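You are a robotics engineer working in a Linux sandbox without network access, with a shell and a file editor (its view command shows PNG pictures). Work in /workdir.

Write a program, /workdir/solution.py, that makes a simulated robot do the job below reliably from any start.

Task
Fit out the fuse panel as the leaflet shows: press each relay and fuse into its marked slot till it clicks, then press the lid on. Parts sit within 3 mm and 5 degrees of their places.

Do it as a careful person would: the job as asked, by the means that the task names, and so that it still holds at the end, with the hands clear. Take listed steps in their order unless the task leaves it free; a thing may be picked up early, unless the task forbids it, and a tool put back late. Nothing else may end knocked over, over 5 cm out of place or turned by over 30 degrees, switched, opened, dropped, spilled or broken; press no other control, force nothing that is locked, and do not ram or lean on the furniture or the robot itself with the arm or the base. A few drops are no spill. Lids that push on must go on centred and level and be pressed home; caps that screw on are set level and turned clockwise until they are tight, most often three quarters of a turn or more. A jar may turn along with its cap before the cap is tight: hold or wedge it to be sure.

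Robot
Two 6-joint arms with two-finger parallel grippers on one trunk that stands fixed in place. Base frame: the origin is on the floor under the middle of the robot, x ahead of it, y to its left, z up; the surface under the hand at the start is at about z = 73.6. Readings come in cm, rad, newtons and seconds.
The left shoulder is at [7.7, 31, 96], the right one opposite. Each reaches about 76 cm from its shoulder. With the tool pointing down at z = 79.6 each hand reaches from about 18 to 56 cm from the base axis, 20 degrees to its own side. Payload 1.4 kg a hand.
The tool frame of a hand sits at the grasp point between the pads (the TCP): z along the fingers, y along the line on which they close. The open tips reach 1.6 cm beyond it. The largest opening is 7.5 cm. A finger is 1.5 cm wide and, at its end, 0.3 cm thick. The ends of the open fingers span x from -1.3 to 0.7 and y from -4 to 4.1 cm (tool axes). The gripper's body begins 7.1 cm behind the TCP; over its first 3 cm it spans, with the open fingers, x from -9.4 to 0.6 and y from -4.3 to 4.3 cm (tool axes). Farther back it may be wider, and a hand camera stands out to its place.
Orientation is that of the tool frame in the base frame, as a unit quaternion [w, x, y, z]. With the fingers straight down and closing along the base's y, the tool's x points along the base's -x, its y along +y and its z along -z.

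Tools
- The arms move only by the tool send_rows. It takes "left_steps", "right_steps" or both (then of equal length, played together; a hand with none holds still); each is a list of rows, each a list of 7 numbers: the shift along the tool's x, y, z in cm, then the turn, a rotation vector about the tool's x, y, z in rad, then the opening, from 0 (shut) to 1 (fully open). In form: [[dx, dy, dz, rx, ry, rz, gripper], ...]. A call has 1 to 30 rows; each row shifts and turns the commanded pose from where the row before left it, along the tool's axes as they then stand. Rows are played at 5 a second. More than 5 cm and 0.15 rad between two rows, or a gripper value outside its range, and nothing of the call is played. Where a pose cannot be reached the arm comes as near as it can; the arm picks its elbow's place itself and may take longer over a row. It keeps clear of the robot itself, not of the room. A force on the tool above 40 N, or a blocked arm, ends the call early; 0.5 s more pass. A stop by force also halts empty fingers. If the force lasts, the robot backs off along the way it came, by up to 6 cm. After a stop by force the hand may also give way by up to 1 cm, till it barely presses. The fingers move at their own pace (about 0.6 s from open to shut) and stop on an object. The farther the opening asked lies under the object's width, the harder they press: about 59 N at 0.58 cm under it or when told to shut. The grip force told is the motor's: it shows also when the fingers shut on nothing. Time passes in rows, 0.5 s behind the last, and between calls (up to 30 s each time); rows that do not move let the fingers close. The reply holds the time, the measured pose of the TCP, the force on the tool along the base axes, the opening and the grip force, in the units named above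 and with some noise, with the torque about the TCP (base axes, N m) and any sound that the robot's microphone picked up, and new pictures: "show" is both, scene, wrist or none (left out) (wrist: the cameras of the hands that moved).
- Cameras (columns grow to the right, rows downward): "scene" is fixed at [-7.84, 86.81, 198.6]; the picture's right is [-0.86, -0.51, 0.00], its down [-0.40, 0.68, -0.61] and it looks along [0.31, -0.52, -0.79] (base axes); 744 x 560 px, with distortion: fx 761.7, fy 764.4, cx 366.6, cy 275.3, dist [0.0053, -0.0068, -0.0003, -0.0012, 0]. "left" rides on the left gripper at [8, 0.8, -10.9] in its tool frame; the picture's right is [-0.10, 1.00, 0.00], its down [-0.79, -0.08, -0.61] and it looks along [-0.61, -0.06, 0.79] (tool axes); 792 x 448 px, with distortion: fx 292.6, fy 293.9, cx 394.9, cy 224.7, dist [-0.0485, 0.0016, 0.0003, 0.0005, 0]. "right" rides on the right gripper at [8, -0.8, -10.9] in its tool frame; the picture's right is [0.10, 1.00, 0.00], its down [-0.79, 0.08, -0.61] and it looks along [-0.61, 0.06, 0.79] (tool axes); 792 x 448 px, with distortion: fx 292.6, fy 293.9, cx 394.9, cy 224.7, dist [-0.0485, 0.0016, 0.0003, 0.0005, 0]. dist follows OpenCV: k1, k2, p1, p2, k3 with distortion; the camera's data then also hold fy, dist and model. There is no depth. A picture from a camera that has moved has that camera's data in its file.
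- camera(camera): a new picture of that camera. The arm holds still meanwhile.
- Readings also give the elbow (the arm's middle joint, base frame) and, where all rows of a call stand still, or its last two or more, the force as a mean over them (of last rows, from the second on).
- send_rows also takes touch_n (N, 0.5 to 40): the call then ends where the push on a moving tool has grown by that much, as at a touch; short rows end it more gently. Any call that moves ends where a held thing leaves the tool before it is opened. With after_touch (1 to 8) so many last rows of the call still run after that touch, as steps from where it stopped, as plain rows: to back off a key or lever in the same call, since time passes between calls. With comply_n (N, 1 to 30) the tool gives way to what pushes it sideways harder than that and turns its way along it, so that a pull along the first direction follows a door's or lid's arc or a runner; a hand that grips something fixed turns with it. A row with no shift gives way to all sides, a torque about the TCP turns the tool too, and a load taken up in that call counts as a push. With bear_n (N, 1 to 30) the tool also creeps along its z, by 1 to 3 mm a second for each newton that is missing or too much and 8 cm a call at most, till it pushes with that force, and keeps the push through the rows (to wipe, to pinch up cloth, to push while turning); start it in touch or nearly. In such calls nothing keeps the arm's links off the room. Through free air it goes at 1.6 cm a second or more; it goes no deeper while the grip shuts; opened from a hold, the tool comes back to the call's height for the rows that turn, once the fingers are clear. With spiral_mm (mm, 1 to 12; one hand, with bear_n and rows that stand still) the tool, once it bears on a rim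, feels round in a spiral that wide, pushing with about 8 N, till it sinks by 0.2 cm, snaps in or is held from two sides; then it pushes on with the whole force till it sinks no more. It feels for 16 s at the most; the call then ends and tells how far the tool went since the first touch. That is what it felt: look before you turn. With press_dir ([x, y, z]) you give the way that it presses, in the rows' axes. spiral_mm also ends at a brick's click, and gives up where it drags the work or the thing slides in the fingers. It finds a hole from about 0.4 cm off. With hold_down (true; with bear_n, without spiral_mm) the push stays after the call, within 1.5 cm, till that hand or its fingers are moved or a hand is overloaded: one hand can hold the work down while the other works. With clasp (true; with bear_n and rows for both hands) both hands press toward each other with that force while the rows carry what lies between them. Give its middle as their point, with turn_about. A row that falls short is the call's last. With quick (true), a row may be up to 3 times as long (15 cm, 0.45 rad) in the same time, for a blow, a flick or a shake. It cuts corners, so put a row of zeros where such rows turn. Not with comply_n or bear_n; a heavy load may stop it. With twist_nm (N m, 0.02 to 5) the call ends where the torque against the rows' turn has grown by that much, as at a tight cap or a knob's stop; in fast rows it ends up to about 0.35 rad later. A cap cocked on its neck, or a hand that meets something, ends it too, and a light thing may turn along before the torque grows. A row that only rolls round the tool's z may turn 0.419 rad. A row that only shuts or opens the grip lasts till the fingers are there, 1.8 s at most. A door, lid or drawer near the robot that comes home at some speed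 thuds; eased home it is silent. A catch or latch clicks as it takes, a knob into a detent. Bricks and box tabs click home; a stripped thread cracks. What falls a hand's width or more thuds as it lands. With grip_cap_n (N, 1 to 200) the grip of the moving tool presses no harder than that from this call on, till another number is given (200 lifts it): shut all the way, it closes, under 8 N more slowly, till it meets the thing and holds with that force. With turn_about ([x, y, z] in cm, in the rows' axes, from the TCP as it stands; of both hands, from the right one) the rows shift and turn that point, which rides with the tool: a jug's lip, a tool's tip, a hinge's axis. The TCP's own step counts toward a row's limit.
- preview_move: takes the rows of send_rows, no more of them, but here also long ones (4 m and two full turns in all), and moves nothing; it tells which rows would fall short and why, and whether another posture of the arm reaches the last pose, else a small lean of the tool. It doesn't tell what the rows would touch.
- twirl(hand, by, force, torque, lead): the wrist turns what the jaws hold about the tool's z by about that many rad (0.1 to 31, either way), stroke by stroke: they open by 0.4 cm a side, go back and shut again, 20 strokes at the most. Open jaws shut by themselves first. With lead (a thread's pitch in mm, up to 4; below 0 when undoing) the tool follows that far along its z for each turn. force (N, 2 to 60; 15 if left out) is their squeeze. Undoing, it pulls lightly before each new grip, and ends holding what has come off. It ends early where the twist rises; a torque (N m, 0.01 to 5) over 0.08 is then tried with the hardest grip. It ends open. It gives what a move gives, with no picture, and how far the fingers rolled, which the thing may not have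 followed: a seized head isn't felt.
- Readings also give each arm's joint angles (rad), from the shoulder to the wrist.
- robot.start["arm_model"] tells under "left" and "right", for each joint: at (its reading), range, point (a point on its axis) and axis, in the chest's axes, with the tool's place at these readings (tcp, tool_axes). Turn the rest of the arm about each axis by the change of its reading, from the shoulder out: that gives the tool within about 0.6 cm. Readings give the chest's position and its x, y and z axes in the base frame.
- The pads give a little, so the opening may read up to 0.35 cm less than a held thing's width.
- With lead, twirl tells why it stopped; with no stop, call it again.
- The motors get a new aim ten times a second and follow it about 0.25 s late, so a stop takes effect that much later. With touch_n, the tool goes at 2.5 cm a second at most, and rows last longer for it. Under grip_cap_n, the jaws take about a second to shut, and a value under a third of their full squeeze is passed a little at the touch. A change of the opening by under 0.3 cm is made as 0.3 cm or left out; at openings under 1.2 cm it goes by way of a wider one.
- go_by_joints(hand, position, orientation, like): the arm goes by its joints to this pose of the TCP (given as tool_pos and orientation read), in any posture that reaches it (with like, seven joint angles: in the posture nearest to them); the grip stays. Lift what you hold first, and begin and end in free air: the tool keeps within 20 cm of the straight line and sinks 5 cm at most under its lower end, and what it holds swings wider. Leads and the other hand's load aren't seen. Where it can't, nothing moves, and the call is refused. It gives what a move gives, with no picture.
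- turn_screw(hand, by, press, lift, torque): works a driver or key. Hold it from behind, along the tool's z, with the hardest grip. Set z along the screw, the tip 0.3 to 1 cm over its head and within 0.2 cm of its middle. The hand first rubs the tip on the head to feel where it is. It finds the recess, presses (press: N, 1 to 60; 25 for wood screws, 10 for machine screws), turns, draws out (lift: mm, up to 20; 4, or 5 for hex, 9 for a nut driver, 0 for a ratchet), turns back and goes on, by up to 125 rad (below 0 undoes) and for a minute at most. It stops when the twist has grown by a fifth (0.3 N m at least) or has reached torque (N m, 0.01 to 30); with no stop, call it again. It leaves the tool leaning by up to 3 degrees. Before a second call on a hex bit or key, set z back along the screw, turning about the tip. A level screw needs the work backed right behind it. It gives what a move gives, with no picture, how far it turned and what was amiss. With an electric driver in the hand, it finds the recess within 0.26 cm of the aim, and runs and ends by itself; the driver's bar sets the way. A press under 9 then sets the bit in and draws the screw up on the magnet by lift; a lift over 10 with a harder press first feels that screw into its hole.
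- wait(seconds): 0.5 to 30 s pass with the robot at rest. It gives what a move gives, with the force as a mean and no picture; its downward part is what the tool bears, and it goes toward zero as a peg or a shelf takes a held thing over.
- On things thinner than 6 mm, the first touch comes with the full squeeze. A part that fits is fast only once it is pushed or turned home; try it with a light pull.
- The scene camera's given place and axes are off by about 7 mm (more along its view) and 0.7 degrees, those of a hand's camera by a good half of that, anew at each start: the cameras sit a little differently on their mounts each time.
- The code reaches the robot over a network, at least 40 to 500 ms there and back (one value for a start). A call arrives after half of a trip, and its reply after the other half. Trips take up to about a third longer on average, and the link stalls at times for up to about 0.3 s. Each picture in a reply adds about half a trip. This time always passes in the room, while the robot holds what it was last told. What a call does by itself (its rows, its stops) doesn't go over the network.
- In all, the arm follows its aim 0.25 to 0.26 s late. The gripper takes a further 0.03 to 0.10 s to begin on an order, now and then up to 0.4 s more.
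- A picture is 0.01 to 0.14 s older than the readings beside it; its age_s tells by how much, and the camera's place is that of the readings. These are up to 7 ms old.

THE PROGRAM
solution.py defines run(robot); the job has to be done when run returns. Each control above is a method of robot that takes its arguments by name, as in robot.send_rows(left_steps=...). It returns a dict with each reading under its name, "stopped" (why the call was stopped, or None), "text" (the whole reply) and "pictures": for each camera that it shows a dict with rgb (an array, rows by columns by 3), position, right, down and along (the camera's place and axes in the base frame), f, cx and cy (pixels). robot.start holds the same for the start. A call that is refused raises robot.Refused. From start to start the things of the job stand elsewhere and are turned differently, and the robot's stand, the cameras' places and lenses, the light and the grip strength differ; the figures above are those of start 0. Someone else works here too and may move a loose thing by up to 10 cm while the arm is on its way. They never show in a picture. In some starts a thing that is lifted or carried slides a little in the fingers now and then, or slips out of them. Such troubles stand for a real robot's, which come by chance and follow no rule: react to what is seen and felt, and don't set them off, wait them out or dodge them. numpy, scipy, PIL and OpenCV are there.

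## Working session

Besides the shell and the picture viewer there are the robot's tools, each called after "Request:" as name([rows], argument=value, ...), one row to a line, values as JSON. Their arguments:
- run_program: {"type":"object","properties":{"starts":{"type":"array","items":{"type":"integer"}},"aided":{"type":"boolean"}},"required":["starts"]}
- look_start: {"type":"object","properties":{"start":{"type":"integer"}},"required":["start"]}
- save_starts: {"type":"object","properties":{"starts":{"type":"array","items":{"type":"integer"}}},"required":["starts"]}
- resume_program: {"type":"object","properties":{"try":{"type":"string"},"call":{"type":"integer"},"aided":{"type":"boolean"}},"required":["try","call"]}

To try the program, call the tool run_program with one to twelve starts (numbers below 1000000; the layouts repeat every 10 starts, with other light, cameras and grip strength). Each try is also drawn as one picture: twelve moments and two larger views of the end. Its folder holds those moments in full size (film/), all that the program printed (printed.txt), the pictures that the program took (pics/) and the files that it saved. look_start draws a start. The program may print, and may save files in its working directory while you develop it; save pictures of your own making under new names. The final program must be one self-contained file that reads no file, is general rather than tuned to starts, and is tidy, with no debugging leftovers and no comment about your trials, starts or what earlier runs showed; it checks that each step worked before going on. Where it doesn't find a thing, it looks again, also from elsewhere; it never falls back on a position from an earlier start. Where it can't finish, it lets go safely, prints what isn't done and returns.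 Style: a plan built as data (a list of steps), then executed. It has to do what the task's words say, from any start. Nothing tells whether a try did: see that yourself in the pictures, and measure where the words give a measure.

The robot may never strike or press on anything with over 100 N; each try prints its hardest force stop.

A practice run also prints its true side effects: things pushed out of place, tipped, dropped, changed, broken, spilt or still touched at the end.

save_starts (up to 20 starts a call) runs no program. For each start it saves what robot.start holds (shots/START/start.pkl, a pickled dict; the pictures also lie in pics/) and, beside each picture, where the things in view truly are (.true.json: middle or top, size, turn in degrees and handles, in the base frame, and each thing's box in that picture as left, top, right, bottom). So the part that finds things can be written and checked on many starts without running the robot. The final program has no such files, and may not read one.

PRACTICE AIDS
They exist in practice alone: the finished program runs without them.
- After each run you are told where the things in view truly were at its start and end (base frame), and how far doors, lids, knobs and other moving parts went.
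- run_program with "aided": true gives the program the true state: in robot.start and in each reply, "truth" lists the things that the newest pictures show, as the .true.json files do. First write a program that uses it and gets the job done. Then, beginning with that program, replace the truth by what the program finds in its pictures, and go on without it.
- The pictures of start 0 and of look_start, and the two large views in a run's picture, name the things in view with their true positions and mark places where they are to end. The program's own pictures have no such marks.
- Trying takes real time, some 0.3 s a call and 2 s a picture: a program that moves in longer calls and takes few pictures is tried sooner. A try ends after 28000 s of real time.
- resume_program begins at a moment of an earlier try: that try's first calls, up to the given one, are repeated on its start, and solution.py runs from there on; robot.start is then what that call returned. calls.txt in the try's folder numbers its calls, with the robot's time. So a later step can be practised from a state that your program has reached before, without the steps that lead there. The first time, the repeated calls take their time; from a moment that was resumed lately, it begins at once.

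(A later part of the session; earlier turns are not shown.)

```bash
cd /workdir && cat src/10_geometry.py src/20_things.py src/30_arm.py
```

```text
"""Fits out the fuse panel: the relays, the two rows of fuses, then the lid.

Lengths are in cm, angles in rad, forces in N. A pose is a 4 x 4 matrix in the base frame.
"""
import re
from contextlib import suppress
from dataclasses import dataclass, replace
from itertools import product

import cv2
import numpy as np
from scipy.optimize import least_squares
from scipy.spatial.transform import Rotation

# ---------------------------------------------------------------- geometry

UP = np.array([0.0, 0.0, 1.0])
CORNERS = np.array(list(product((-1.0, 1.0), repeat=3)))


class Setback(Exception):
    """A step did not work out; looking again and planning anew may help."""


def length(vectors):
    return np.linalg.norm(vectors, axis=-1)


def unit(vectors):
    return vectors / np.maximum(length(vectors), 1e-12)[..., None]


def rot(vectors):
    vectors = np.array(vectors, float)
    return Rotation.from_rotvec(vectors.reshape(-1, 3)).as_matrix().reshape(*vectors.shape, 3)


def rotvec(pose):
    return Rotation.from_matrix(pose[..., :3, :3]).as_rotvec()


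def frame(axes=np.eye(3), origin=(0, 0, 0)):
    pose = np.zeros((*np.broadcast_shapes(np.shape(axes)[:-2], np.shape(origin)[:-1]), 4, 4))
    pose[..., :3, :3], pose[..., :3, 3], pose[..., 3, 3] = axes, origin, 1
    return pose


def inverse(pose):
    back = np.swapaxes(pose[..., :3, :3], -1, -2)
    return frame(back, -(back @ pose[..., :3, 3:])[..., 0])


def apply(pose, points):
    points = np.asarray(points, float)
    origin = pose[..., :3, 3] if points.ndim == 1 else pose[..., None, :3, 3]
    return points @ np.swapaxes(pose[..., :3, :3], -1, -2) + origin


def shifted(pose, shift):
    return frame(pose[..., :3, :3], pose[..., :3, 3] + shift)


def raised(pose, height):
    return shifted(pose, np.multiply.outer(height, UP))


def nudge(pose, step):
    """The pose after a shift and a turn along its own axes."""
    return pose @ frame(rot(step[..., 3:]), step[..., :3])


def difference(pose, other):
    """The step that nudges the pose onto the other."""
    between = inverse(pose) @ other
    return np.concatenate([between[..., :3, 3], rotvec(between)], axis=-1)


def heading(angle):
    return np.stack([np.cos(angle), np.sin(angle), np.zeros_like(angle)], axis=-1)


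def level_pose(yaw, origin=(0, 0, 0)):
    return frame(rot(np.multiply.outer(yaw, UP)), origin)


def tool_axes(yaw, lean):
    """Fingers down, camera on the side opposite to yaw; lean swings the tips toward yaw."""
    ahead, lean = heading(yaw), np.asarray(lean)[..., None]
    z = np.sin(lean) * ahead - np.cos(lean) * UP
    y = np.broadcast_to(np.cross(UP, ahead), z.shape)
    return np.stack([np.cross(y, z), y, z], axis=-1)


def lowest(points):
    """The middle of the lowest of the points."""
    weights = np.exp(-10 * (points[..., 2:] - points[..., 2:].min(axis=-2, keepdims=True)))
    return (weights * points).sum(axis=-2) / weights.sum(axis=-2)


def grid(*axes):
    return np.stack(np.meshgrid(*axes, indexing="ij"), axis=-1).reshape(-1, len(axes)).astype(float)


def blur(image, sigma):
    return cv2.GaussianBlur(np.asarray(image, np.float32), (0, 0), sigma)


def fill_hull(image, pixels, value):
    hull = cv2.convexHull(np.round(np.clip(pixels, -5000, 5000) * 16).astype(np.int32).reshape(-1, 2))
    cv2.fillConvexPoly(image, hull, value, shift=4)
    return image


def sample(image, pixels):
    flat = np.asarray(pixels, np.float32).reshape(-1, pixels.shape[-2], 2)
    values = cv2.remap(image, flat, None, cv2.INTER_LINEAR)
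    return values.reshape(*pixels.shape[:-1], *image.shape[2:])
# ---------------------------------------------------------------- the things of the job


class Shape:
    """A thing made of boxes (centre, half size). The first is its body; z is up once it is fitted.

    Its rests are the poses in which it can lie or stand on a level top, given as quarter turns about x, y and z.
    Its grip is the box by which it is held; it is lifted and lowered straight by its hover height.
    """

    def __init__(self, *boxes, rests=((0, 0, 0),), grip=0, hover=5.0):
        self.boxes, self.hover = np.array(boxes, float), hover
        self.body, self.grip, self.half = self.boxes[0], self.boxes[grip], self.boxes[0, 1]
        self.corners = self.boxes[:, :1] + CORNERS * self.boxes[:, 1:]
        self.points = np.vstack([centre + grid(*(np.linspace(-h, h, 2 + int(h / 1.5)) for h in half))
                                 for centre, half in self.boxes])
        turned = frame(Rotation.from_euler("XYZ", np.array(rests) * np.pi / 2).as_matrix())
        self.rests = raised(turned, -apply(turned, self.points)[..., 2].min(axis=-1))


@dataclass(eq=False)
class Thing:
    """A lost thing has to be searched for; a vouched one is taken to be in its place, whatever a picture shows."""

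    kind: str
    shape: Shape
    pose: np.ndarray
    seated: bool = False
    clicked: bool = False
    lost: bool = False
    vouched: bool = False
    doubts: int = 0
    slides: int = 0
    pushes: int = 0

    @property
    def place(self):
        return self.pose[:3, 3]

    @property
    def small(self):
        return self.shape in (FUSE, RELAY)

    @property
    def on_edge(self):
        return self.shape is FUSE and abs(self.pose[2, 0]) < 0.5


PITCH = 4.4
PANEL_HALF = np.array([6.6, 11.0])
PANEL_HEIGHT = 4.0
SEAT_DEPTH = 1.2
PANEL = Shape(((0, 0, -2), (6.6, 11, 2)), ((0, 0, -3.5), (6.6, 13.2, 0.5)), ((7.6, 0, -2.3), (1, 1.3, 1.3)))
FUSE = Shape(((0, 0, 0), (0.45, 1.45, 1.05)), *(((0, y, -1.65), (0.04, 0.4, 0.6)) for y in (-0.8, 0.8)),
             rests=[(0, -1, 0), (1, 0, 0), (0, 2, 0)])
RELAY = Shape(((0, 0, 0), (1.4, 1.4, 1.3)), *(((x, y, -1.9), (0.04, 0.32, 0.6)) for x, y in grid([-0.8, 0.8], [-0.8, 0.8])),
              rests=[(0, -1, 1), (0, -1, 0), (0, 2, 0), (0, 0, 0)])
LID = Shape(((0, 0, 0), (7, 11.4, 2.5)), ((0, 0, 3.5), (0.8, 3, 1)), grip=1, hover=9.0)
STANDS = Shape(((0, 0, 0), (5, 10.5, 0.9))), Shape(((0, 0, 0), (2.6, 10, 0.9)))
COLOURS = {
    "FAN": (150, 150, 150), "MAIN": (225, 225, 220), "PUMP": (150, 90, 55),
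    "20 A": (235, 215, 50), "30 A": (65, 185, 75), "40 A": (240, 140, 45),
    "50 A": (205, 50, 40), "60 A": (50, 110, 205),
}
LEAFLET = [["FAN", "FAN", "MAIN", "PUMP", "PUMP"],
           ["60 A", "40 A", "50 A", "40 A", "60 A"],
           ["20 A", "30 A", "30 A", "50 A", "20 A"]]


def shape_of(kind):
    return LID if kind == "lid" else RELAY if kind in LEAFLET[0] else FUSE


def slot_centre(row, column):
    """Panel axes: x to the relay row, y to the left, z up from its top."""
    return np.array([(1 - row) * PITCH, (2 - column) * PITCH, 0.0])
# ---------------------------------------------------------------- the arms

FULL_OPENING = 7.5
FINGERTIP = np.array([0, 0, 1.6])
JOINT_GAINS = np.array([80.0, 80, 80, 10, 10, 10])
JOINT_SLACK = np.array([3, 8, 6, 6, 4, 6]) * 1e-3
JOINT_FLEX = np.array([0.7, 0.7, 0.7, 4, 3, 3]) * 1e-3
JOINT_PLAY = 0.0022
MOST_CORRECTION = 0.14
# An arm's errors, in sixes: joint offsets, camera mount, joint flex, joint play, and the shift and turn of the
# whole arm by which the robot makes up for them.
USUAL_ERRORS = np.array([*[0] * 12, *JOINT_FLEX, *JOINT_PLAY * np.array([1, 0, 0, 1, 1, 0.5]), 0, 0, 0, 0, -0.017, 0])
ERROR_SPREAD = np.append(np.repeat([0.015, 0.04, 0.4, 0.006, 0.001, 0.002, 0.001], [3, 3, 3, 3, 3, 3, 6]),
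                         [1.2, 0.5, 0.3, 0.004, 0.008, 0.012])


class Kinematics:
    """Joints: swing, shoulder, elbow, pitch, bend, roll."""

    def __init__(self, model, chest):
        self.used = [i for i, axis in enumerate(model["axis"]) if length(axis) > 0.5]
        points = apply(chest, np.array(model["point"])[self.used])
        axes = unit(np.array(model["axis"])[self.used] @ chest[:3, :3].T)
        self.home = chest @ frame(rot(rotvec(np.transpose(model["tool_axes"]))), model["tcp"])
        self.base = np.append(points[0, :2], points[1, 2])
        wrist = points[5] + axes[5] * ((points[4] - points[5]) @ axes[5])
        self.links = length(np.diff([self.base, *points[1:4], wrist], axis=0))
        self.wrist = apply(inverse(self.home), wrist)
        self.rest = self.solve(self.home)
        self.signs = np.sign((self.chain(self.rest)[2] * axes).sum(axis=1))
        self.at = np.array(model["at"])
        self.low, self.high = np.sort([self.from_readings(end) for end in np.transpose(model["range"])], axis=0)
        self.low[2] = 0.15

    def from_readings(self, readings):
        return self.rest + (readings - self.at)[self.used] * self.signs

    def solve(self, pose):
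        offset, upper, fore, neck = self.links
        wrist = apply(pose, self.wrist) - self.base
        swing = np.arctan2(wrist[..., 1], wrist[..., 0])
        c, s = np.cos(swing)[..., None], np.sin(swing)[..., None]
        out, side = c * pose[..., 0, :3] + s * pose[..., 1, :3], c * pose[..., 1, :3] - s * pose[..., 0, :3]
        pitch = np.arctan2(out[..., 2], pose[..., 2, 2]) % (2 * np.pi)
        ahead = length(wrist[..., :2]) - offset - neck * np.sin(pitch)
        above = wrist[..., 2] - neck * np.cos(pitch)
        span = np.hypot(ahead, above)
        elbow = np.arccos(np.clip((span ** 2 - upper ** 2 - fore ** 2) / (2 * upper * fore), -1, 1))
        shoulder = np.arctan2(ahead, above) - np.arctan2(fore * np.sin(elbow), upper + fore * np.cos(elbow))
        bend, roll = np.arcsin(np.clip(side[..., 2], -1, 1)), np.arctan2(side[..., 0], side[..., 1])
        return np.stack([swing, shoulder, elbow, pitch - shoulder - elbow, bend, roll], -1)

    def chain(self, joints):
        """The tool pose, and a point on each joint's axis with that axis."""
        out, side = heading(joints[..., 0]), heading(joints[..., 0] + np.pi / 2)
        points = [self.base + 0 * out, self.base + self.links[0] * out]
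        for link in (1, 2, 3):
            pitch = joints[..., 1:link + 1].sum(axis=-1, keepdims=True)
            along = np.sin(pitch) * out + np.cos(pitch) * UP
            points.append(points[-1] + self.links[link] * along)
        bend, roll = joints[..., 4:5], joints[..., 5:6]
        x = np.cross(side, along)
        y, z = np.cos(bend) * side - np.sin(bend) * along, np.cos(bend) * along + np.sin(bend) * side
        axes = np.stack([np.cos(roll) * x + np.sin(roll) * y, np.cos(roll) * y - np.sin(roll) * x, z], -1)
        return (frame(axes, points[-1] - axes @ self.wrist), np.stack(points + points[-1:], -2),
                np.stack([UP + 0 * out, side, side, side, -x, z], -2))

    def forward(self, joints):
        return self.chain(joints)[0]

    def within(self, joints, margin):
        return np.clip(joints, self.low + margin, self.high - margin)

    def jacobian(self, joints, point=(0, 0, 0)):
        tool, points, axes = self.chain(joints)
        return np.cross(axes, apply(tool, point) - points).T

    def turns_for(self, joints, step):
        """The joint turns that do what a small step of the whole arm would; they are cut short near a straight elbow."""
        _, points, axes = self.chain(joints)
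        turns = step @ np.linalg.inv(np.concatenate([np.cross(axes, self.base - points), axes], axis=-1) + 1e-6 * np.eye(6))
        return turns / np.maximum(np.abs(turns).max(axis=-1, keepdims=True) / MOST_CORRECTION, 1)

    def gravity(self, joints):
        """The rough torque of the arm's weight about each joint."""
        tool, points, axes = self.chain(joints)
        middles = (points[..., 1:, :] + points[..., :-1, :]) / 2
        centres = np.concatenate([middles, apply(tool, [[-4.6, 0, -9]])], axis=-2)
        weights = np.triu(np.ones(6)) * [0, 0.118, 0.098, 0.044, 0.039, 0.059]
        levers = weights @ centres - weights.sum(axis=1)[:, None] * points
        return (np.cross(UP, levers) * axes).sum(axis=-1)


def finger_outline(opening, side):
    inner = np.array([[0.7, 0, 1.6], [-0.8, 0, 1.6], [0.6, 0, -6.5], [-9.4, 0, -5.3]])
    outer = inner + np.outer([0.3, 0.3, 2.6, 0.6], [0, 1, 0])
    return (np.vstack([inner, outer]) + [0, opening / 2, 0]) * [1, side, 1]


def hand_balls(opening):
    """Balls (x, y, z, radius) that fill the hand; those far from the tips include some room to spare."""
    finger = np.array([[0.45, 0.1, 1.35, 0.2], [-0.55, 0.1, 1.35, 0.2], [0.4, 0.25, 0, 0.3], [-2, 0.2, 0, 0.25],
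                       [0.2, 0.5, -1.8, 0.55], [-2, 0.5, -1.8, 0.5], [-4.2, 0.45, -1.9, 0.45],
                       [-0.1, 1, -4, 1], [-3.4, 0.9, -4, 0.95], [-6.3, 0.8, -4.1, 0.85],
                       [-0.4, 1.6, -6.4, 1.6], [-4.4, 1.3, -6.2, 1.3], [-8.4, 1, -6.1, 1.1]])
    finger[:, 1] += opening / 2
    body = [[x, y, -8.5, 1.9] for x in (-7.6, -4.4, -1.2) for y in (-3, 0, 3)]
    return np.vstack([finger, finger * [1, -1, 1, 1], body,
                      grid([-8.6], [-3.6, 3.6], [-7.6], [1.3]), [[-4.4, 0, -12.5, 3.6], [4, 0, -11.5, 1.5], [8.6, 0, -11.7, 2.3]]])


class Arm:
    """Moves one arm by its joints, and knows how its readings differ from the truth."""

    def __init__(self, robot, name, chest):
        start = robot.start
        self.robot, self.name = robot, name
        self.kin = Kinematics(start["arm_model"][name], chest)
        self.nominal_mount = inverse(self.kin.home) @ camera_pose(start["pictures"][name])
        self.adopt(USUAL_ERRORS)
        self.joints = self.command = self.kin.rest
        self.trail, self.clicked, self.adrift = np.zeros(6), False, False
        self.take(start)
        self.opening = min(self.width, FULL_OPENING)
        self.load = self.hold = self.imprint = None

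    def adopt(self, errors):
        self.errors = errors
        self.mount = nudge(self.nominal_mount, errors[6:12])

    def take(self, reply):
        joints = self.kin.from_readings(reply[f"{self.name}_joint angles"])
        miss = reply[f"{self.name}_tool_pos"] - self.kin.forward(joints)[:3, 3]
        joints = joints + np.linalg.pinv(self.kin.jacobian(joints)) @ miss
        self.trail = np.clip(self.trail + (joints - self.joints) / JOINT_PLAY, -1, 1)
        self.joints, self.reply = joints, reply
        self.width = reply[f"{self.name}_width"]
        for sound in re.findall("snap|pop", " ".join(re.findall("heard.*", reply.get("text", "")))):
            self.clicked = sound == "snap"

    def misreading(self, joints, trail, errors):
        """What those errors add to the joints' readings."""
        weight = self.kin.gravity(joints + errors[:6])
        pulled = np.tanh(weight / 0.1)
        play = errors[18:24] * (pulled - (1 - np.abs(pulled)) * trail)
        return errors[:6] + errors[12:18] * weight + play + self.kin.turns_for(joints, errors[24:])

    def camera(self, joints, trail, errors):
        return self.kin.forward(joints + self.misreading(joints, trail, errors)) @ nudge(self.nominal_mount, errors[6:12])

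    @property
    def posture(self):
        return self.joints + self.misreading(self.joints, self.trail, self.errors)

    @property
    def pose(self):
        return self.kin.forward(self.posture)

    def reading_at(self, posture, rounds=8):
        joints = posture - self.errors[:6]
        for _ in range(rounds):
            joints = posture - self.misreading(joints, self.trail, self.errors)
        return joints

    def margin(self, postures):
        """How far the joints are from their ends, and the arm from its full stretch, both truly and as read."""
        joints, bent = postures.copy(), postures[..., 2] > self.kin.low[2]
        joints[bent] = self.reading_at(postures[bent], 2)
        stretch = 0.6 * (np.minimum(joints, postures)[..., 2] ** 2 - self.kin.low[2] ** 2)
        return np.minimum(np.minimum(joints - self.kin.low, self.kin.high - joints).min(axis=-1), stretch)

    def balls(self, postures, opening):
        """The centres and radii of balls that fill the hand and the arm."""
        tool, points, axes = self.kin.chain(postures)
        hand = hand_balls(opening)
        shares = np.array([[0.5, 0.5, 0, 0], [0.25, 0.75, 0, 0], [0, 1, 0, 0], [0, 0.7, 0.3, 0],
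                           [0, 0.35, 0.65, 0], [0, 0, 1, 0], [0, 0, 0, 1]])
        motor = points[..., 4:5, :] + 5.5 * axes[..., 4:5, :]
        centres = np.concatenate([apply(tool, hand[:, :3]), motor, shares @ points[..., 1:5, :]], axis=-2)
        return centres, np.append(hand[:, 3], [3.8, 4, 4, 5, 5, 4.5, 4.5, 4])

    def play(self, commands, **options):
        """Sends joint commands as rows, splitting those that are too long."""
        way = np.vstack([self.command, self.kin.within(commands, 0.01)])
        poses = self.kin.forward(way)
        splits = 1 + (length(difference(poses[:-1], poses[1:]).reshape(-1, 2, 3)) / [4.5, 0.14]).max(axis=1).astype(int)
        commands = np.vstack([np.linspace(a, b, n + 1)[1:] for a, b, n in zip(way, way[1:], splits)])
        for first in range(0, len(commands), 30):
            batch = commands[first:first + 30]
            poses = self.kin.forward(np.vstack([self.command, batch]))
            rows = [[*step.round(6).tolist(), self.opening / FULL_OPENING] for step in difference(poses[:-1], poses[1:])]
            last = first + 30 >= len(commands)
            try:
                self.take(self.robot.send_rows(**{f"{self.name}_steps": rows}, **(options if last else {})))
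            except self.robot.Refused as refusal:
                raise Setback(f"the {self.name} arm refused a move") from refusal
            self.command = batch[-1]
            text, stopped = self.reply["text"], self.reply["stopped"]
            if stopped or "out of reach" in text:
                self.command, self.adrift = self.joints, True
                self.anchor()
                raise Setback(f"the {self.name} arm stopped: {stopped or 'out of reach'}")

    def anchor(self):
        """Rows count from a pose that is not told, drifts, and jumps at a stop. This sets it to the present command."""
        pose = self.kin.forward(self.command)
        quaternion = np.roll(Rotation.from_matrix(pose[:3, :3]).as_quat(), 1)
        with suppress(self.robot.Refused):
            self.take(self.robot.go_by_joints(hand=self.name, position=pose[:3, 3].tolist(), orientation=quaternion.tolist(),
                                              like=list(self.reply[f"{self.name}_joint angles"])))
            self.adrift = False

    def follow(self, commands, speed=1.0, still=0, **options):
        """Runs through the commands, easing in and out."""
        corners = np.array([self.command, *commands])
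        way = np.vstack([np.linspace(a, b, 8, endpoint=False) for a, b in zip(corners, corners[1:])] + [corners[-1]])
        poses = self.kin.forward(way)
        steps = difference(poses[:-1], poses[1:])
        rows = np.max([length(steps[:, :3]) / 3.8, length(steps[:, 3:]) / 0.135,
                       np.abs(np.diff(way, axis=0)).max(axis=1) / 0.16], axis=0) / speed
        done = np.append(0, np.cumsum(rows + 1e-9))
        count = int(np.ceil(done[-1] + min(2.6, 3.2 * np.sqrt(done[-1]))))
        pace = np.minimum(np.minimum(np.arange(count) + 1, np.arange(count)[::-1] + 0.3), 3)
        marks = np.cumsum(pace) / pace.sum() * done[-1]
        timed = np.transpose([np.interp(marks, done, joint) for joint in way.T])
        self.play([*timed, *[corners[-1]] * still], **options)

    def aim(self, pose):
        return self.reading_at(self.kin.solve(pose))

    def slide(self, pose, speed=0.5, **options):
        """Goes straight to a near pose, leading each joint by its slack."""
        here = self.pose
        commands = self.aim(nudge(here, np.outer(np.linspace(0.25, 1, 4), difference(here, pose))))
        way = np.clip((commands[-1] - self.joints) / 0.002, -1, 1)
        resting = np.clip(self.command - self.joints, -0.6 * JOINT_SLACK, 0.6 * JOINT_SLACK)
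        self.follow(commands + JOINT_SLACK * way + (1 - np.abs(way)) * resting, speed, **options)

    def strain(self, posture, force, point):
        """The torques that a push at a point of the tool takes, and how far the readings run ahead under them."""
        torque, weight = self.kin.jacobian(posture, point).T @ force / 100, self.kin.gravity(posture)
        return torque, JOINT_FLEX * torque + JOINT_PLAY * (np.tanh(weight / 0.1) - np.tanh((weight - torque) / 0.1))

    def pushing(self, pose, force, point=FINGERTIP):
        """The command under which the soft joints, at that pose, push with that force."""
        posture = self.kin.solve(pose)
        torque, ahead = self.strain(posture, force, point)
        return self.reading_at(posture + ahead + torque / JOINT_GAINS)

    def pose_under(self, force, point=FINGERTIP):
        return self.kin.forward(self.posture - self.strain(self.posture, force, point)[1])

    def ramp(self, *legs, **options):
        """Goes evenly through (command, rows) legs."""
        commands = [self.command]
        for command, rows in legs:
            commands += list(np.linspace(commands[-1], command, rows + 1)[1:])
        self.play(commands[1:], **options)

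    def stroke(self, poses, forces, point=FINGERTIP):
        """Bears on something with those forces and moves along the poses, one to a row."""
        postures = self.kin.solve(poses)
        leads = JOINT_SLACK * np.clip(np.diff(postures, axis=0, prepend=postures[:1]) / 0.0015, -1, 1)
        commands = np.array([self.pushing(pose, force, point) for pose, force in zip(poses, np.broadcast_to(forces, (len(poses), 3)))])
        self.ramp((commands[0], 3), *((command, 1) for command in (commands + leads)[1:]), (commands[-1], 2))

    def set_opening(self, opening, **options):
        self.opening = float(min(opening, FULL_OPENING))
        self.play([self.command], **options)

    def look(self):
        if self.name not in self.reply["pictures"]:
            self.play([self.command], show="wrist")
        return View(self.reply["pictures"][self.name], self)
```

```bash
cd /workdir && cat src/40_views.py src/50_panel.py src/60_bench.py
```

```text
# ---------------------------------------------------------------- pictures


def camera_pose(picture):
    axes = np.column_stack([picture["right"], picture["down"], picture["along"]])
    return frame(rot(rotvec(axes)), picture["position"])


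def hues(rgb):
    """How green and how warm colours are, whatever their brightness."""
    red, green, blue = np.moveaxis(np.asarray(rgb, np.float32), -1, 0)
    bright = np.maximum(np.maximum(red, green), blue) + 8
    return (green - (red + blue) / 2) / bright, (red - blue) / bright


def benchness(rgb):
    green, warm = hues(blur(rgb, 0.8))
    return np.clip(np.minimum(np.minimum(green - 0.06, 0.44 - green), 0.26 - np.abs(warm)) / 0.05, 0, 1)


class View:
    """A hand camera's picture, freed of lens distortion and colour cast, with the gripper masked out."""

    def __init__(self, picture, arm):
        raw = np.ascontiguousarray(picture["rgb"], np.uint8)
        self.size = raw.shape[1::-1]
        self.lens = np.array([[picture["f"], 0, picture["cx"]],
                              [0, picture.get("fy", picture["f"]), picture["cy"]], [0, 0, 1]], float)
        distortion = np.array(picture.get("dist", np.zeros(5)), float)
        maps = cv2.initUndistortRectifyMap(self.lens, distortion, None, self.lens, self.size, cv2.CV_32FC1)
        self.rgb = self.balanced(cv2.remap(raw, *maps, cv2.INTER_CUBIC, borderMode=cv2.BORDER_REPLICATE))
        coarse = self.rgb[::4, ::4]
        self.brightness = np.median(np.append(coarse[benchness(coarse) > 0.9, 1], 85))
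        self.arm, self.trail, self.width = arm, arm.trail, arm.width
        self.joints = arm.kin.solve(camera_pose(picture) @ inverse(arm.nominal_mount))
        self.sighting = None
        self.correct()

    def correct(self):
        """Takes over what is known by now of the arm's errors."""
        self.pose = self.arm.camera(self.joints, self.trail, self.arm.errors)
        self.tool = self.pose @ inverse(self.arm.mount)
        rail = max(4.6, self.width / 2 + 2.6)
        body = np.vstack([grid([-9.4, 0.6], [-5, 5], [-10, -7]), grid([0.6], [-rail, rail], [-6.4, -7])])
        self.clear = np.ones(self.size[::-1], np.uint8)
        for piece in finger_outline(self.width, -1), finger_outline(self.width, 1), body:
            fill_hull(self.clear, self.project(apply(self.tool, (piece[:, None] + 0.12 * CORNERS).reshape(-1, 3))), 0)

    @staticmethod
    def balanced(rgb):
        """The bench is neither warm nor cool, and grey things are not green."""
        small = cv2.resize(rgb, None, fx=0.25, fy=0.25, interpolation=cv2.INTER_AREA).astype(float)
        green, warm = hues(small)
        bench = (green > 0.11) & (np.abs(warm) < 0.3)
        cast = np.median(np.log((small[bench, 0] + 1) / (small[bench, 2] + 1))) if bench.sum() > 100 else 0
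        gains = np.exp([-cast / 2, 0, cast / 2])
        green, warm = hues(small * gains)
        grey = (np.abs(green) < 0.08) & (np.abs(warm) < 0.15) & (small[..., 1] > 25)
        gains[1] -= np.percentile(green[grey], 40) if grey.sum() > 100 else 0
        return cv2.transform(rgb, np.diag(gains))

    def pixels(self, local):
        point = np.asarray(local) @ self.lens.T
        return point[..., :2] / np.maximum(point[..., 2:], 0.5)

    def project(self, points):
        return self.pixels(apply(inverse(self.pose), points))

    def from_above(self, image, to_world, size):
        """The image as it falls on a plane; to_world takes the plane's pixels to points."""
        warp = self.lens @ inverse(self.pose)[:3] @ to_world
        flat = cv2.warpPerspective(image, warp, size, flags=cv2.INTER_LINEAR | cv2.WARP_INVERSE_MAP)
        flat[np.add.outer(warp[2, 1] * np.arange(size[1]), warp[2, 0] * np.arange(size[0])) + warp[2, 2] < 1] = 0
        return flat
# ---------------------------------------------------------------- the panel's print

LABEL_SIZE = {"FAN": (2.1, 0.78), "MAIN": (2.45, 0.7), "PUMP": (2.5, 0.62)}
FUSE_LABEL_SIZE = (2.14, 0.78)


class PanelPrint:
    """The marks on the panel's top, drawn to scale."""

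    SCALE = 40

    def __init__(self, layout):
        fine = 3 * self.SCALE
        sheet = np.full((*(2 * fine * PANEL_HALF).round().astype(int), 3), 55, np.float32)

        def area(centre, depth, width):
            low = ((PANEL_HALF - centre[:2] - [depth / 2, width / 2]) * fine).round().astype(int)
            high = ((PANEL_HALF - centre[:2] + [depth / 2, width / 2]) * fine).round().astype(int)
            return np.s_[low[0]:high[0], low[1]:high[1]]

        exact = np.zeros(sheet.shape[:2], np.float32)
        for row, column in np.ndindex(3, 5):
            kind, centre = layout[row][column], slot_centre(row, column)
            depth, width = (3.1, 3.1) if row == 0 else (1.25, 3.25)
            exact[area(centre + [0.125, 0, 0], depth + 0.55, width + 0.7)] = 1
            sheet[area(centre, depth + 0.1, width + 0.1)] = COLOURS[kind]
            sheet[area(centre, depth - 0.1, width - 0.1)] = 55
            for x in ((-0.8, 0.8) if row == 0 else (0.0,)):
                for y in (-0.8, 0.8):
                    sheet[area(centre + [x, y, 0], 0.27, 0.73 if row == 0 else 0.9)] = 5
            length, height = LABEL_SIZE.get(kind, FUSE_LABEL_SIZE)
            patch = sheet[area(centre - [2.03 if row == 0 else 1.13, 0, 0], height, length)]
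            patch += 175 * self.lettering(kind, patch.shape[1::-1])[..., None]
        self.rgb = cv2.resize(sheet, None, fx=1 / 3, fy=1 / 3, interpolation=cv2.INTER_AREA)
        self.grey = self.rgb.mean(axis=2) - 55
        self.exact = cv2.resize(exact, None, fx=1 / 3, fy=1 / 3, interpolation=cv2.INTER_AREA)
        step = 1 / self.SCALE
        self.to_panel = np.array([[0, -step, PANEL_HALF[0] - step / 2], [-step, 0, PANEL_HALF[1] - step / 2], [0, 0, 1]])

    @staticmethod
    def lettering(text, size):
        strip = np.zeros((160, 520), np.uint8)
        x = 30
        for letter in text:
            glyph = np.zeros((160, 160), np.uint8)
            cv2.putText(glyph, letter, (20, 125), cv2.FONT_HERSHEY_SIMPLEX, 4, 1, 19)
            used = np.flatnonzero(glyph.any(axis=0))
            width = {"M": 100, "A": 98, "N": 85, "U": 86, "F": 74, "P": 81, "I": 20, " ": 14}.get(letter, 69)
            if len(used):
                strip[:, x:x + width] = cv2.resize(glyph[:, used[0]:used[-1] + 1], (width, 160))
            x += width + {"F": 0, "A": 13, "M": 16, "I": 19, "U": 18, "P": 14}.get(letter, 12)
        left, top, width, height = cv2.boundingRect(strip)
        return cv2.resize(strip[top:top + height, left:left + width].astype(np.float32), size, interpolation=cv2.INTER_AREA)

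    def render(self, image, lens, local, size, fine=1):
        grow = np.array([[fine, 0, (fine - 1) / 2], [0, fine, (fine - 1) / 2], [0, 0, 1]])
        warp = grow @ lens @ local[:3, [0, 1, 3]] @ self.to_panel
        drawn = cv2.warpPerspective(image, warp, (size[0] * fine, size[1] * fine))
        return cv2.resize(drawn, tuple(size), interpolation=cv2.INTER_AREA)

    def find(self, view, height):
        """The level poses at which the marks match the picture best, with their scores."""
        step, size = 0.4, (350, 500)
        to_world = np.array([[step, 0, -20], [0, step, -100], [0, 0, height], [0, 0, 1]])
        seen = view.from_above(blur(view.rgb.mean(axis=2), 0.8), to_world, size)
        seen = blur(seen, 1) - blur(seen, 3)
        seen *= cv2.erode(view.from_above(view.clear, to_world, size), np.ones((5, 5))) / np.sqrt(blur(seen ** 2, 6) + 12)
        small, found = blur(self.grey, self.SCALE * step / 2), []
        for yaw in np.radians(np.arange(-90, 91, 5)):
            warp = np.array([[1 / step, 0, 35], [0, 1 / step, 35], [0, 0, 1]]) @ rot(yaw * UP) @ self.to_panel
            drawn = cv2.warpAffine(small, warp[:2], (71, 71))
            drawn = blur(drawn, 1) - blur(drawn, 3)
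            _, best, _, (x, y) = cv2.minMaxLoc(cv2.filter2D(seen, -1, drawn / np.linalg.norm(drawn)))
            found.append((best, level_pose(yaw, to_world[:3] @ [x, y, 1])))
        return sorted(found, key=lambda item: -item[0])[:2]

    def search(self, view, local, reach):
        """The pose after the turn of the camera that brings the drawn marks onto those in the picture."""
        lens = np.array([[0.5, 0, -0.25], [0, 0.5, -0.25], [0, 0, 1]]) @ view.lens
        small = cv2.resize(view.rgb, None, fx=0.5, fy=0.5, interpolation=cv2.INTER_AREA)
        size = small.shape[1::-1]
        seen = blur(small, 1.0) - blur(small, 3.0)
        seen /= np.sqrt(blur((seen ** 2).sum(axis=2), 6) + 30)[..., None]
        seen *= cv2.resize(view.clear, size, interpolation=cv2.INTER_AREA)[..., None]
        pad = int(reach / 2)
        seen = cv2.copyMakeBorder(seen, pad, pad, pad, pad, cv2.BORDER_CONSTANT)
        found = []
        for roll in (-0.05, 0.0, 0.05):
            for lift in (-0.8, 0.0, 0.8):
                trial = frame(rot([0, 0, roll])) @ local @ frame(origin=[0, 0, lift])
                drawn = self.render(self.rgb - 55, lens, trial, size, 3)
                drawn = blur(drawn, 1.0) - blur(drawn, 3.0)
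                score = cv2.matchTemplate(seen, drawn, cv2.TM_CCORR) / (np.linalg.norm(drawn) + 1)
                _, best, _, where = cv2.minMaxLoc(score)
                x, y = (np.array(where) - pad) / lens[0, 0] * trial[2, 3]
                found.append((best, frame(origin=[x, y, 0]) @ trial))
        return max(found, key=lambda item: item[0])[1]

    @staticmethod
    def least_match(points, match, weight):
        """How well the worst row or column of slots matches."""
        groups = [np.round(points[:, axis] / PITCH) == i for axis in (0, 1) for i in range(-1 - axis, 2 + axis)]
        return min(np.average(match[group], weights=weight[group]) for group in groups if weight[group].sum() > 0.03 * weight.sum())

    def align(self, view, local, clear, stages=((2, 1.6, 8), (2, 0.8, 5), (1, 0.8, 4))):
        """Refines the panel's pose in the camera's frame; also gives the share of marks that match and their information."""
        share, information = 0.0, np.zeros((6, 6))
        for shrink, sigma, rounds in stages:
            corners = view.pixels(apply(local, [[x * 7.4, y * 11.8, 0] for x in (-1, 1) for y in (-1, 1)]))
            low = np.clip(corners.min(axis=0) - 10, 0, view.size).astype(int)
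            size = (np.clip(corners.max(axis=0) + 10, 0, view.size).astype(int) - low) // shrink
            if size.min() < 12:
                return local, 0.0, information
            window = np.s_[low[1]:low[1] + size[1] * shrink, low[0]:low[0] + size[0] * shrink]
            shift = -(low + (shrink - 1) / 2) / shrink
            lens = np.array([[1 / shrink, 0, shift[0]], [0, 1 / shrink, shift[1]], [0, 0, 1]]) @ view.lens
            grey = cv2.resize(view.rgb[window].mean(axis=2, dtype=np.float32), tuple(size), interpolation=cv2.INTER_AREA)
            free = cv2.resize(clear[window].astype(np.float32), tuple(size), interpolation=cv2.INTER_AREA) > 0.9
            for _ in range(rounds):
                mask = cv2.erode(self.render(np.ones_like(self.grey), lens, local, size), np.ones((3, 3))) * free

                def detail(image):
                    return blur(image * mask, sigma) / (blur(mask, sigma) + 1e-3) - blur(image * mask, 3.5 * sigma) / (blur(mask, 3.5 * sigma) + 1e-3)

                def around(image):
                    return cv2.blur(cv2.blur(image * mask, (13, 13)), (13, 13))

                seen = detail(grey)
                drawn = detail(blur(self.render(self.grey, lens, local, size, 2 + shrink), 0.7 / shrink))
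                both, own, other = around(seen * drawn), around(drawn ** 2) + 2, around(seen ** 2) + 2
                gain = np.clip(both / own, 0.25, 2)
                match = np.clip(both / np.sqrt(own * other), 0, 1)
                slope_y, slope_x = np.gradient((seen + gain * drawn) / 2)
                weight = mask * (match ** 2 + 0.02) / (other * (1.05 - match ** 2))
                if shrink == 1:
                    weight *= 0.1 + self.render(self.exact, lens, local, size)
                v, u = np.nonzero((cv2.erode(mask, np.ones((3, 3))) > 0.9) & (cv2.dilate(np.abs(drawn), np.ones((3, 3))) > 2))
                if len(u) < 150:
                    return local, 0.0, information
                flat = np.column_stack([u, v, np.ones(len(u))]) @ np.linalg.inv(lens @ local[:3, [0, 1, 3]]).T
                points = flat / flat[:, 2:] * [1, 1, 0]
                gx, gy = slope_x[v, u], slope_y[v, u]
                pull = np.column_stack([gx * lens[0, 0], gy * lens[1, 1], gx * (lens[0, 2] - u) + gy * (lens[1, 2] - v)])
                pull = pull * flat[:, 2:] @ local[:3, :3]
                jacobian = np.hstack([pull, np.cross(points, pull)])
                weighted = jacobian.T * weight[v, u] / (12 * sigma ** 2)
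                information = weighted @ jacobian
                step = np.linalg.solve(information + np.diag([2, 2, 2, 400, 400, 400]), weighted @ (gain * drawn - seen)[v, u])
                local = nudge(local, step)
                share = self.least_match(points, match[v, u], drawn[v, u] ** 2)
                if np.abs(step * [1, 1, 1, 8, 8, 8]).max() < 0.004 * shrink ** 2:
                    break
        return local, share, information
# ---------------------------------------------------------------- the bench

CELL = 0.25
MAP_ORIGIN = np.array([-45.0, -115.0])
MAP_SIZE = (640, 920)
TALL, WALL = 32.0, 200.0
PLATE_CENTRE, PLATE_HALF = np.array([0, 0, -12.2]), np.array([17.7, 45.7, 2.4])


def disc(radius):
    return cv2.getStructuringElement(cv2.MORPH_ELLIPSE, (2 * round(radius / CELL) + 1,) * 2)


def opened(mask, radius):
    return cv2.morphologyEx(mask.astype(np.uint8), cv2.MORPH_OPEN, disc(radius)) > 0


def distance_to(mask):
    return np.minimum(cv2.distanceTransform((~mask).astype(np.uint8), cv2.DIST_L2, 5) * CELL, 99)


def cells(points):
    return (np.asarray(points)[..., :2] - MAP_ORIGIN) / CELL


def look_up(chart, points):
    index = np.clip(cells(points) + 0.5, 0, np.array(MAP_SIZE) - 1).astype(np.int32)
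    return chart[index[..., 1], index[..., 0]]


def blank_map():
    return np.zeros(MAP_SIZE[::-1], np.float32)


class Bench:
    """What is known of the bench top: its level, where it is bare, and the things on it."""

    def __init__(self, level, chest, hands):
        self.level, self.chest, self.things = level, chest, []
        self.robot_outline = np.vstack([apply(chest, CORNERS * (PLATE_HALF + 6)), *hands])
        self.top = self.bare = blank_map() > 0
        self.fixed = self.inland = blank_map()

    def from_above(self, view, image, height=0.0):
        to_world = np.array([[CELL, 0, MAP_ORIGIN[0]], [0, CELL, MAP_ORIGIN[1]], [0, 0, self.level + height], [0, 0, 1]])
        return view.from_above(image, to_world, MAP_SIZE)

    def sharpness(self, view, height=0.0):
        """How many of the view's pixels fall on each square cm at that height; none do behind large things."""
        x, y = (MAP_ORIGIN[i] + CELL * np.arange(MAP_SIZE[i], dtype=np.float32) - view.pose[i, 3] for i in (0, 1))
        above = view.pose[2, 3] - self.level - height
        density = view.lens[0, 0] ** 2 * above / (np.add.outer(y ** 2, x ** 2) + above ** 2) ** 1.5
        density, eye = np.clip(density, 0, 150).astype(np.float32), view.pose[:3, 3]
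        for thing in self.things:
            rays = apply(thing.pose, thing.shape.corners[0, 1::2]) - eye
            if not (thing.small or thing.lost) and 1 < -rays[0, 2] < above:
                fill_hull(density, cells(eye + [rays, rays * above / -rays[0, 2]]), 0)
        return density * self.from_above(view, cv2.erode(view.clear, np.ones((9, 9))), height)

    def chart(self, views):
        """Marks as bare what any view shows as bench, and as tall what no known thing explains."""
        votes = sum(self.from_above(view, cv2.erode(benchness(view.rgb), np.ones((2, 2)))) * self.sharpness(view) for view in views)
        count, labels, stats, _ = cv2.connectedComponentsWithStats(opened(votes > 4, 1).astype(np.uint8))
        if count < 2:
            raise Setback("the bench is not in sight")
        areas = stats[1:, cv2.CC_STAT_AREA]
        outline = np.argwhere(np.isin(labels, 1 + np.flatnonzero(areas > 0.15 * areas.max())))[:, ::-1]
        self.top = fill_hull(blank_map(), outline, 1) > 0
        self.bare = self.top & (votes > 4)
        room = fill_hull(blank_map(), np.vstack([outline, cells(self.robot_outline)]), 1) > 0
        plate = fill_hull(blank_map(), cells(apply(self.chest, CORNERS * PLATE_HALF)), 1) > 0
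        self.inland = distance_to(plate | ~self.top)
        unknown = self.top & ~self.bare & (distance_to(plate) > 6) & (distance_to(self.heights(self.things) > 0) > 1.5)
        self.fixed = np.where(room, np.where(opened(unknown, 2.5), TALL, 0), WALL).astype(np.float32)

    def overlay(self, views, kind, heights):
        """How much each place looks like the kind of thing at all of those heights, over all views."""
        total, weights = blank_map(), blank_map() + 20
        for view in views:
            weight, alike = np.min([self.sharpness(view, height) for height in heights], axis=0) ** 1.5, likeness(view, kind)
            total += weight * np.min([self.from_above(view, alike, height) for height in heights], axis=0)
            weights += weight
        return total / weights

    def over(self, poses, height):
        """The poses raised by that height; near the robot's plate, which overhangs the bench, on a slant away from it."""
        local, core = (inverse(self.chest) @ poses)[..., :3, 3], PLATE_HALF - 3
        away = (local - np.clip(local, -core, core)) * [1, 1, 0] @ self.chest[:3, :3].T
        return shifted(raised(poses, height), unit(away) * np.clip(7.5 - length(away), 0, height)[..., None])

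    def heights(self, things):
        boxes = [box for thing in things for box in apply(thing.pose, thing.shape.corners)]
        chart = blank_map()
        for box in sorted(boxes, key=lambda box: box[:, 2].max()):
            fill_hull(chart, cells(box), box[:, 2].max() - self.level)
        return chart

    def without(self, *things):
        return Obstacles(self, np.maximum(self.fixed, self.heights([t for t in self.things if t not in things])))


class Obstacles:
    """Tells how far points are from the things on the bench and from the robot's trunk."""

    STEPS = np.array([1.05, 1.9, 2.9, 4.1, 5.1, 7.1, 10, TALL, WALL], np.float32)

    def __init__(self, bench, heights):
        self.bench = bench
        self.flat = np.stack([distance_to(heights > low) for low in (0, *self.STEPS[:-1])], axis=-1)

    def distance(self, points):
        flat = look_up(self.flat, points)
        above = (points[..., 2:] - self.bench.level).astype(np.float32) - self.STEPS
        return np.where(flat > 0, np.hypot(flat, np.maximum(above, 0)), np.maximum(above, -2)).min(axis=-1)

    def trunk_distance(self, points):
        local = apply(inverse(self.bench.chest), points)
        beyond = np.abs(local - PLATE_CENTRE) - PLATE_HALF
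        plate = length(np.maximum(beyond, 0)) + np.minimum(beyond.max(axis=-1), 0)
        x, y, z = np.moveaxis(local, -1, 0)
        shoulders = np.sqrt((x - 6) ** 2 + (np.abs(y) - 30) ** 2 + (z - np.clip(z, -8, 1)) ** 2) - 7.4
        return np.minimum(np.minimum(plate, shoulders), np.hypot(x + 2, y) - 6)

    def clearance(self, arm, postures, opening, other=None):
        """The least room between the arm and anything but the bench top."""
        centres, radii = arm.balls(postures, opening)
        room = (self.distance(centres) - radii).min(axis=-1)
        trunk = self.trunk_distance(centres) - np.clip(radii + 0.4, 2, 3.9)
        trunk[..., -7:-4] = 9
        room = np.minimum(room, trunk.min(axis=-1))
        if other is not None:
            big = radii > 1.55
            for centre, radius in zip(*other):
                room = np.minimum(room, (length(centres[..., big, :] - centre) - radii[big]).min(axis=-1) - radius)
        return room
```

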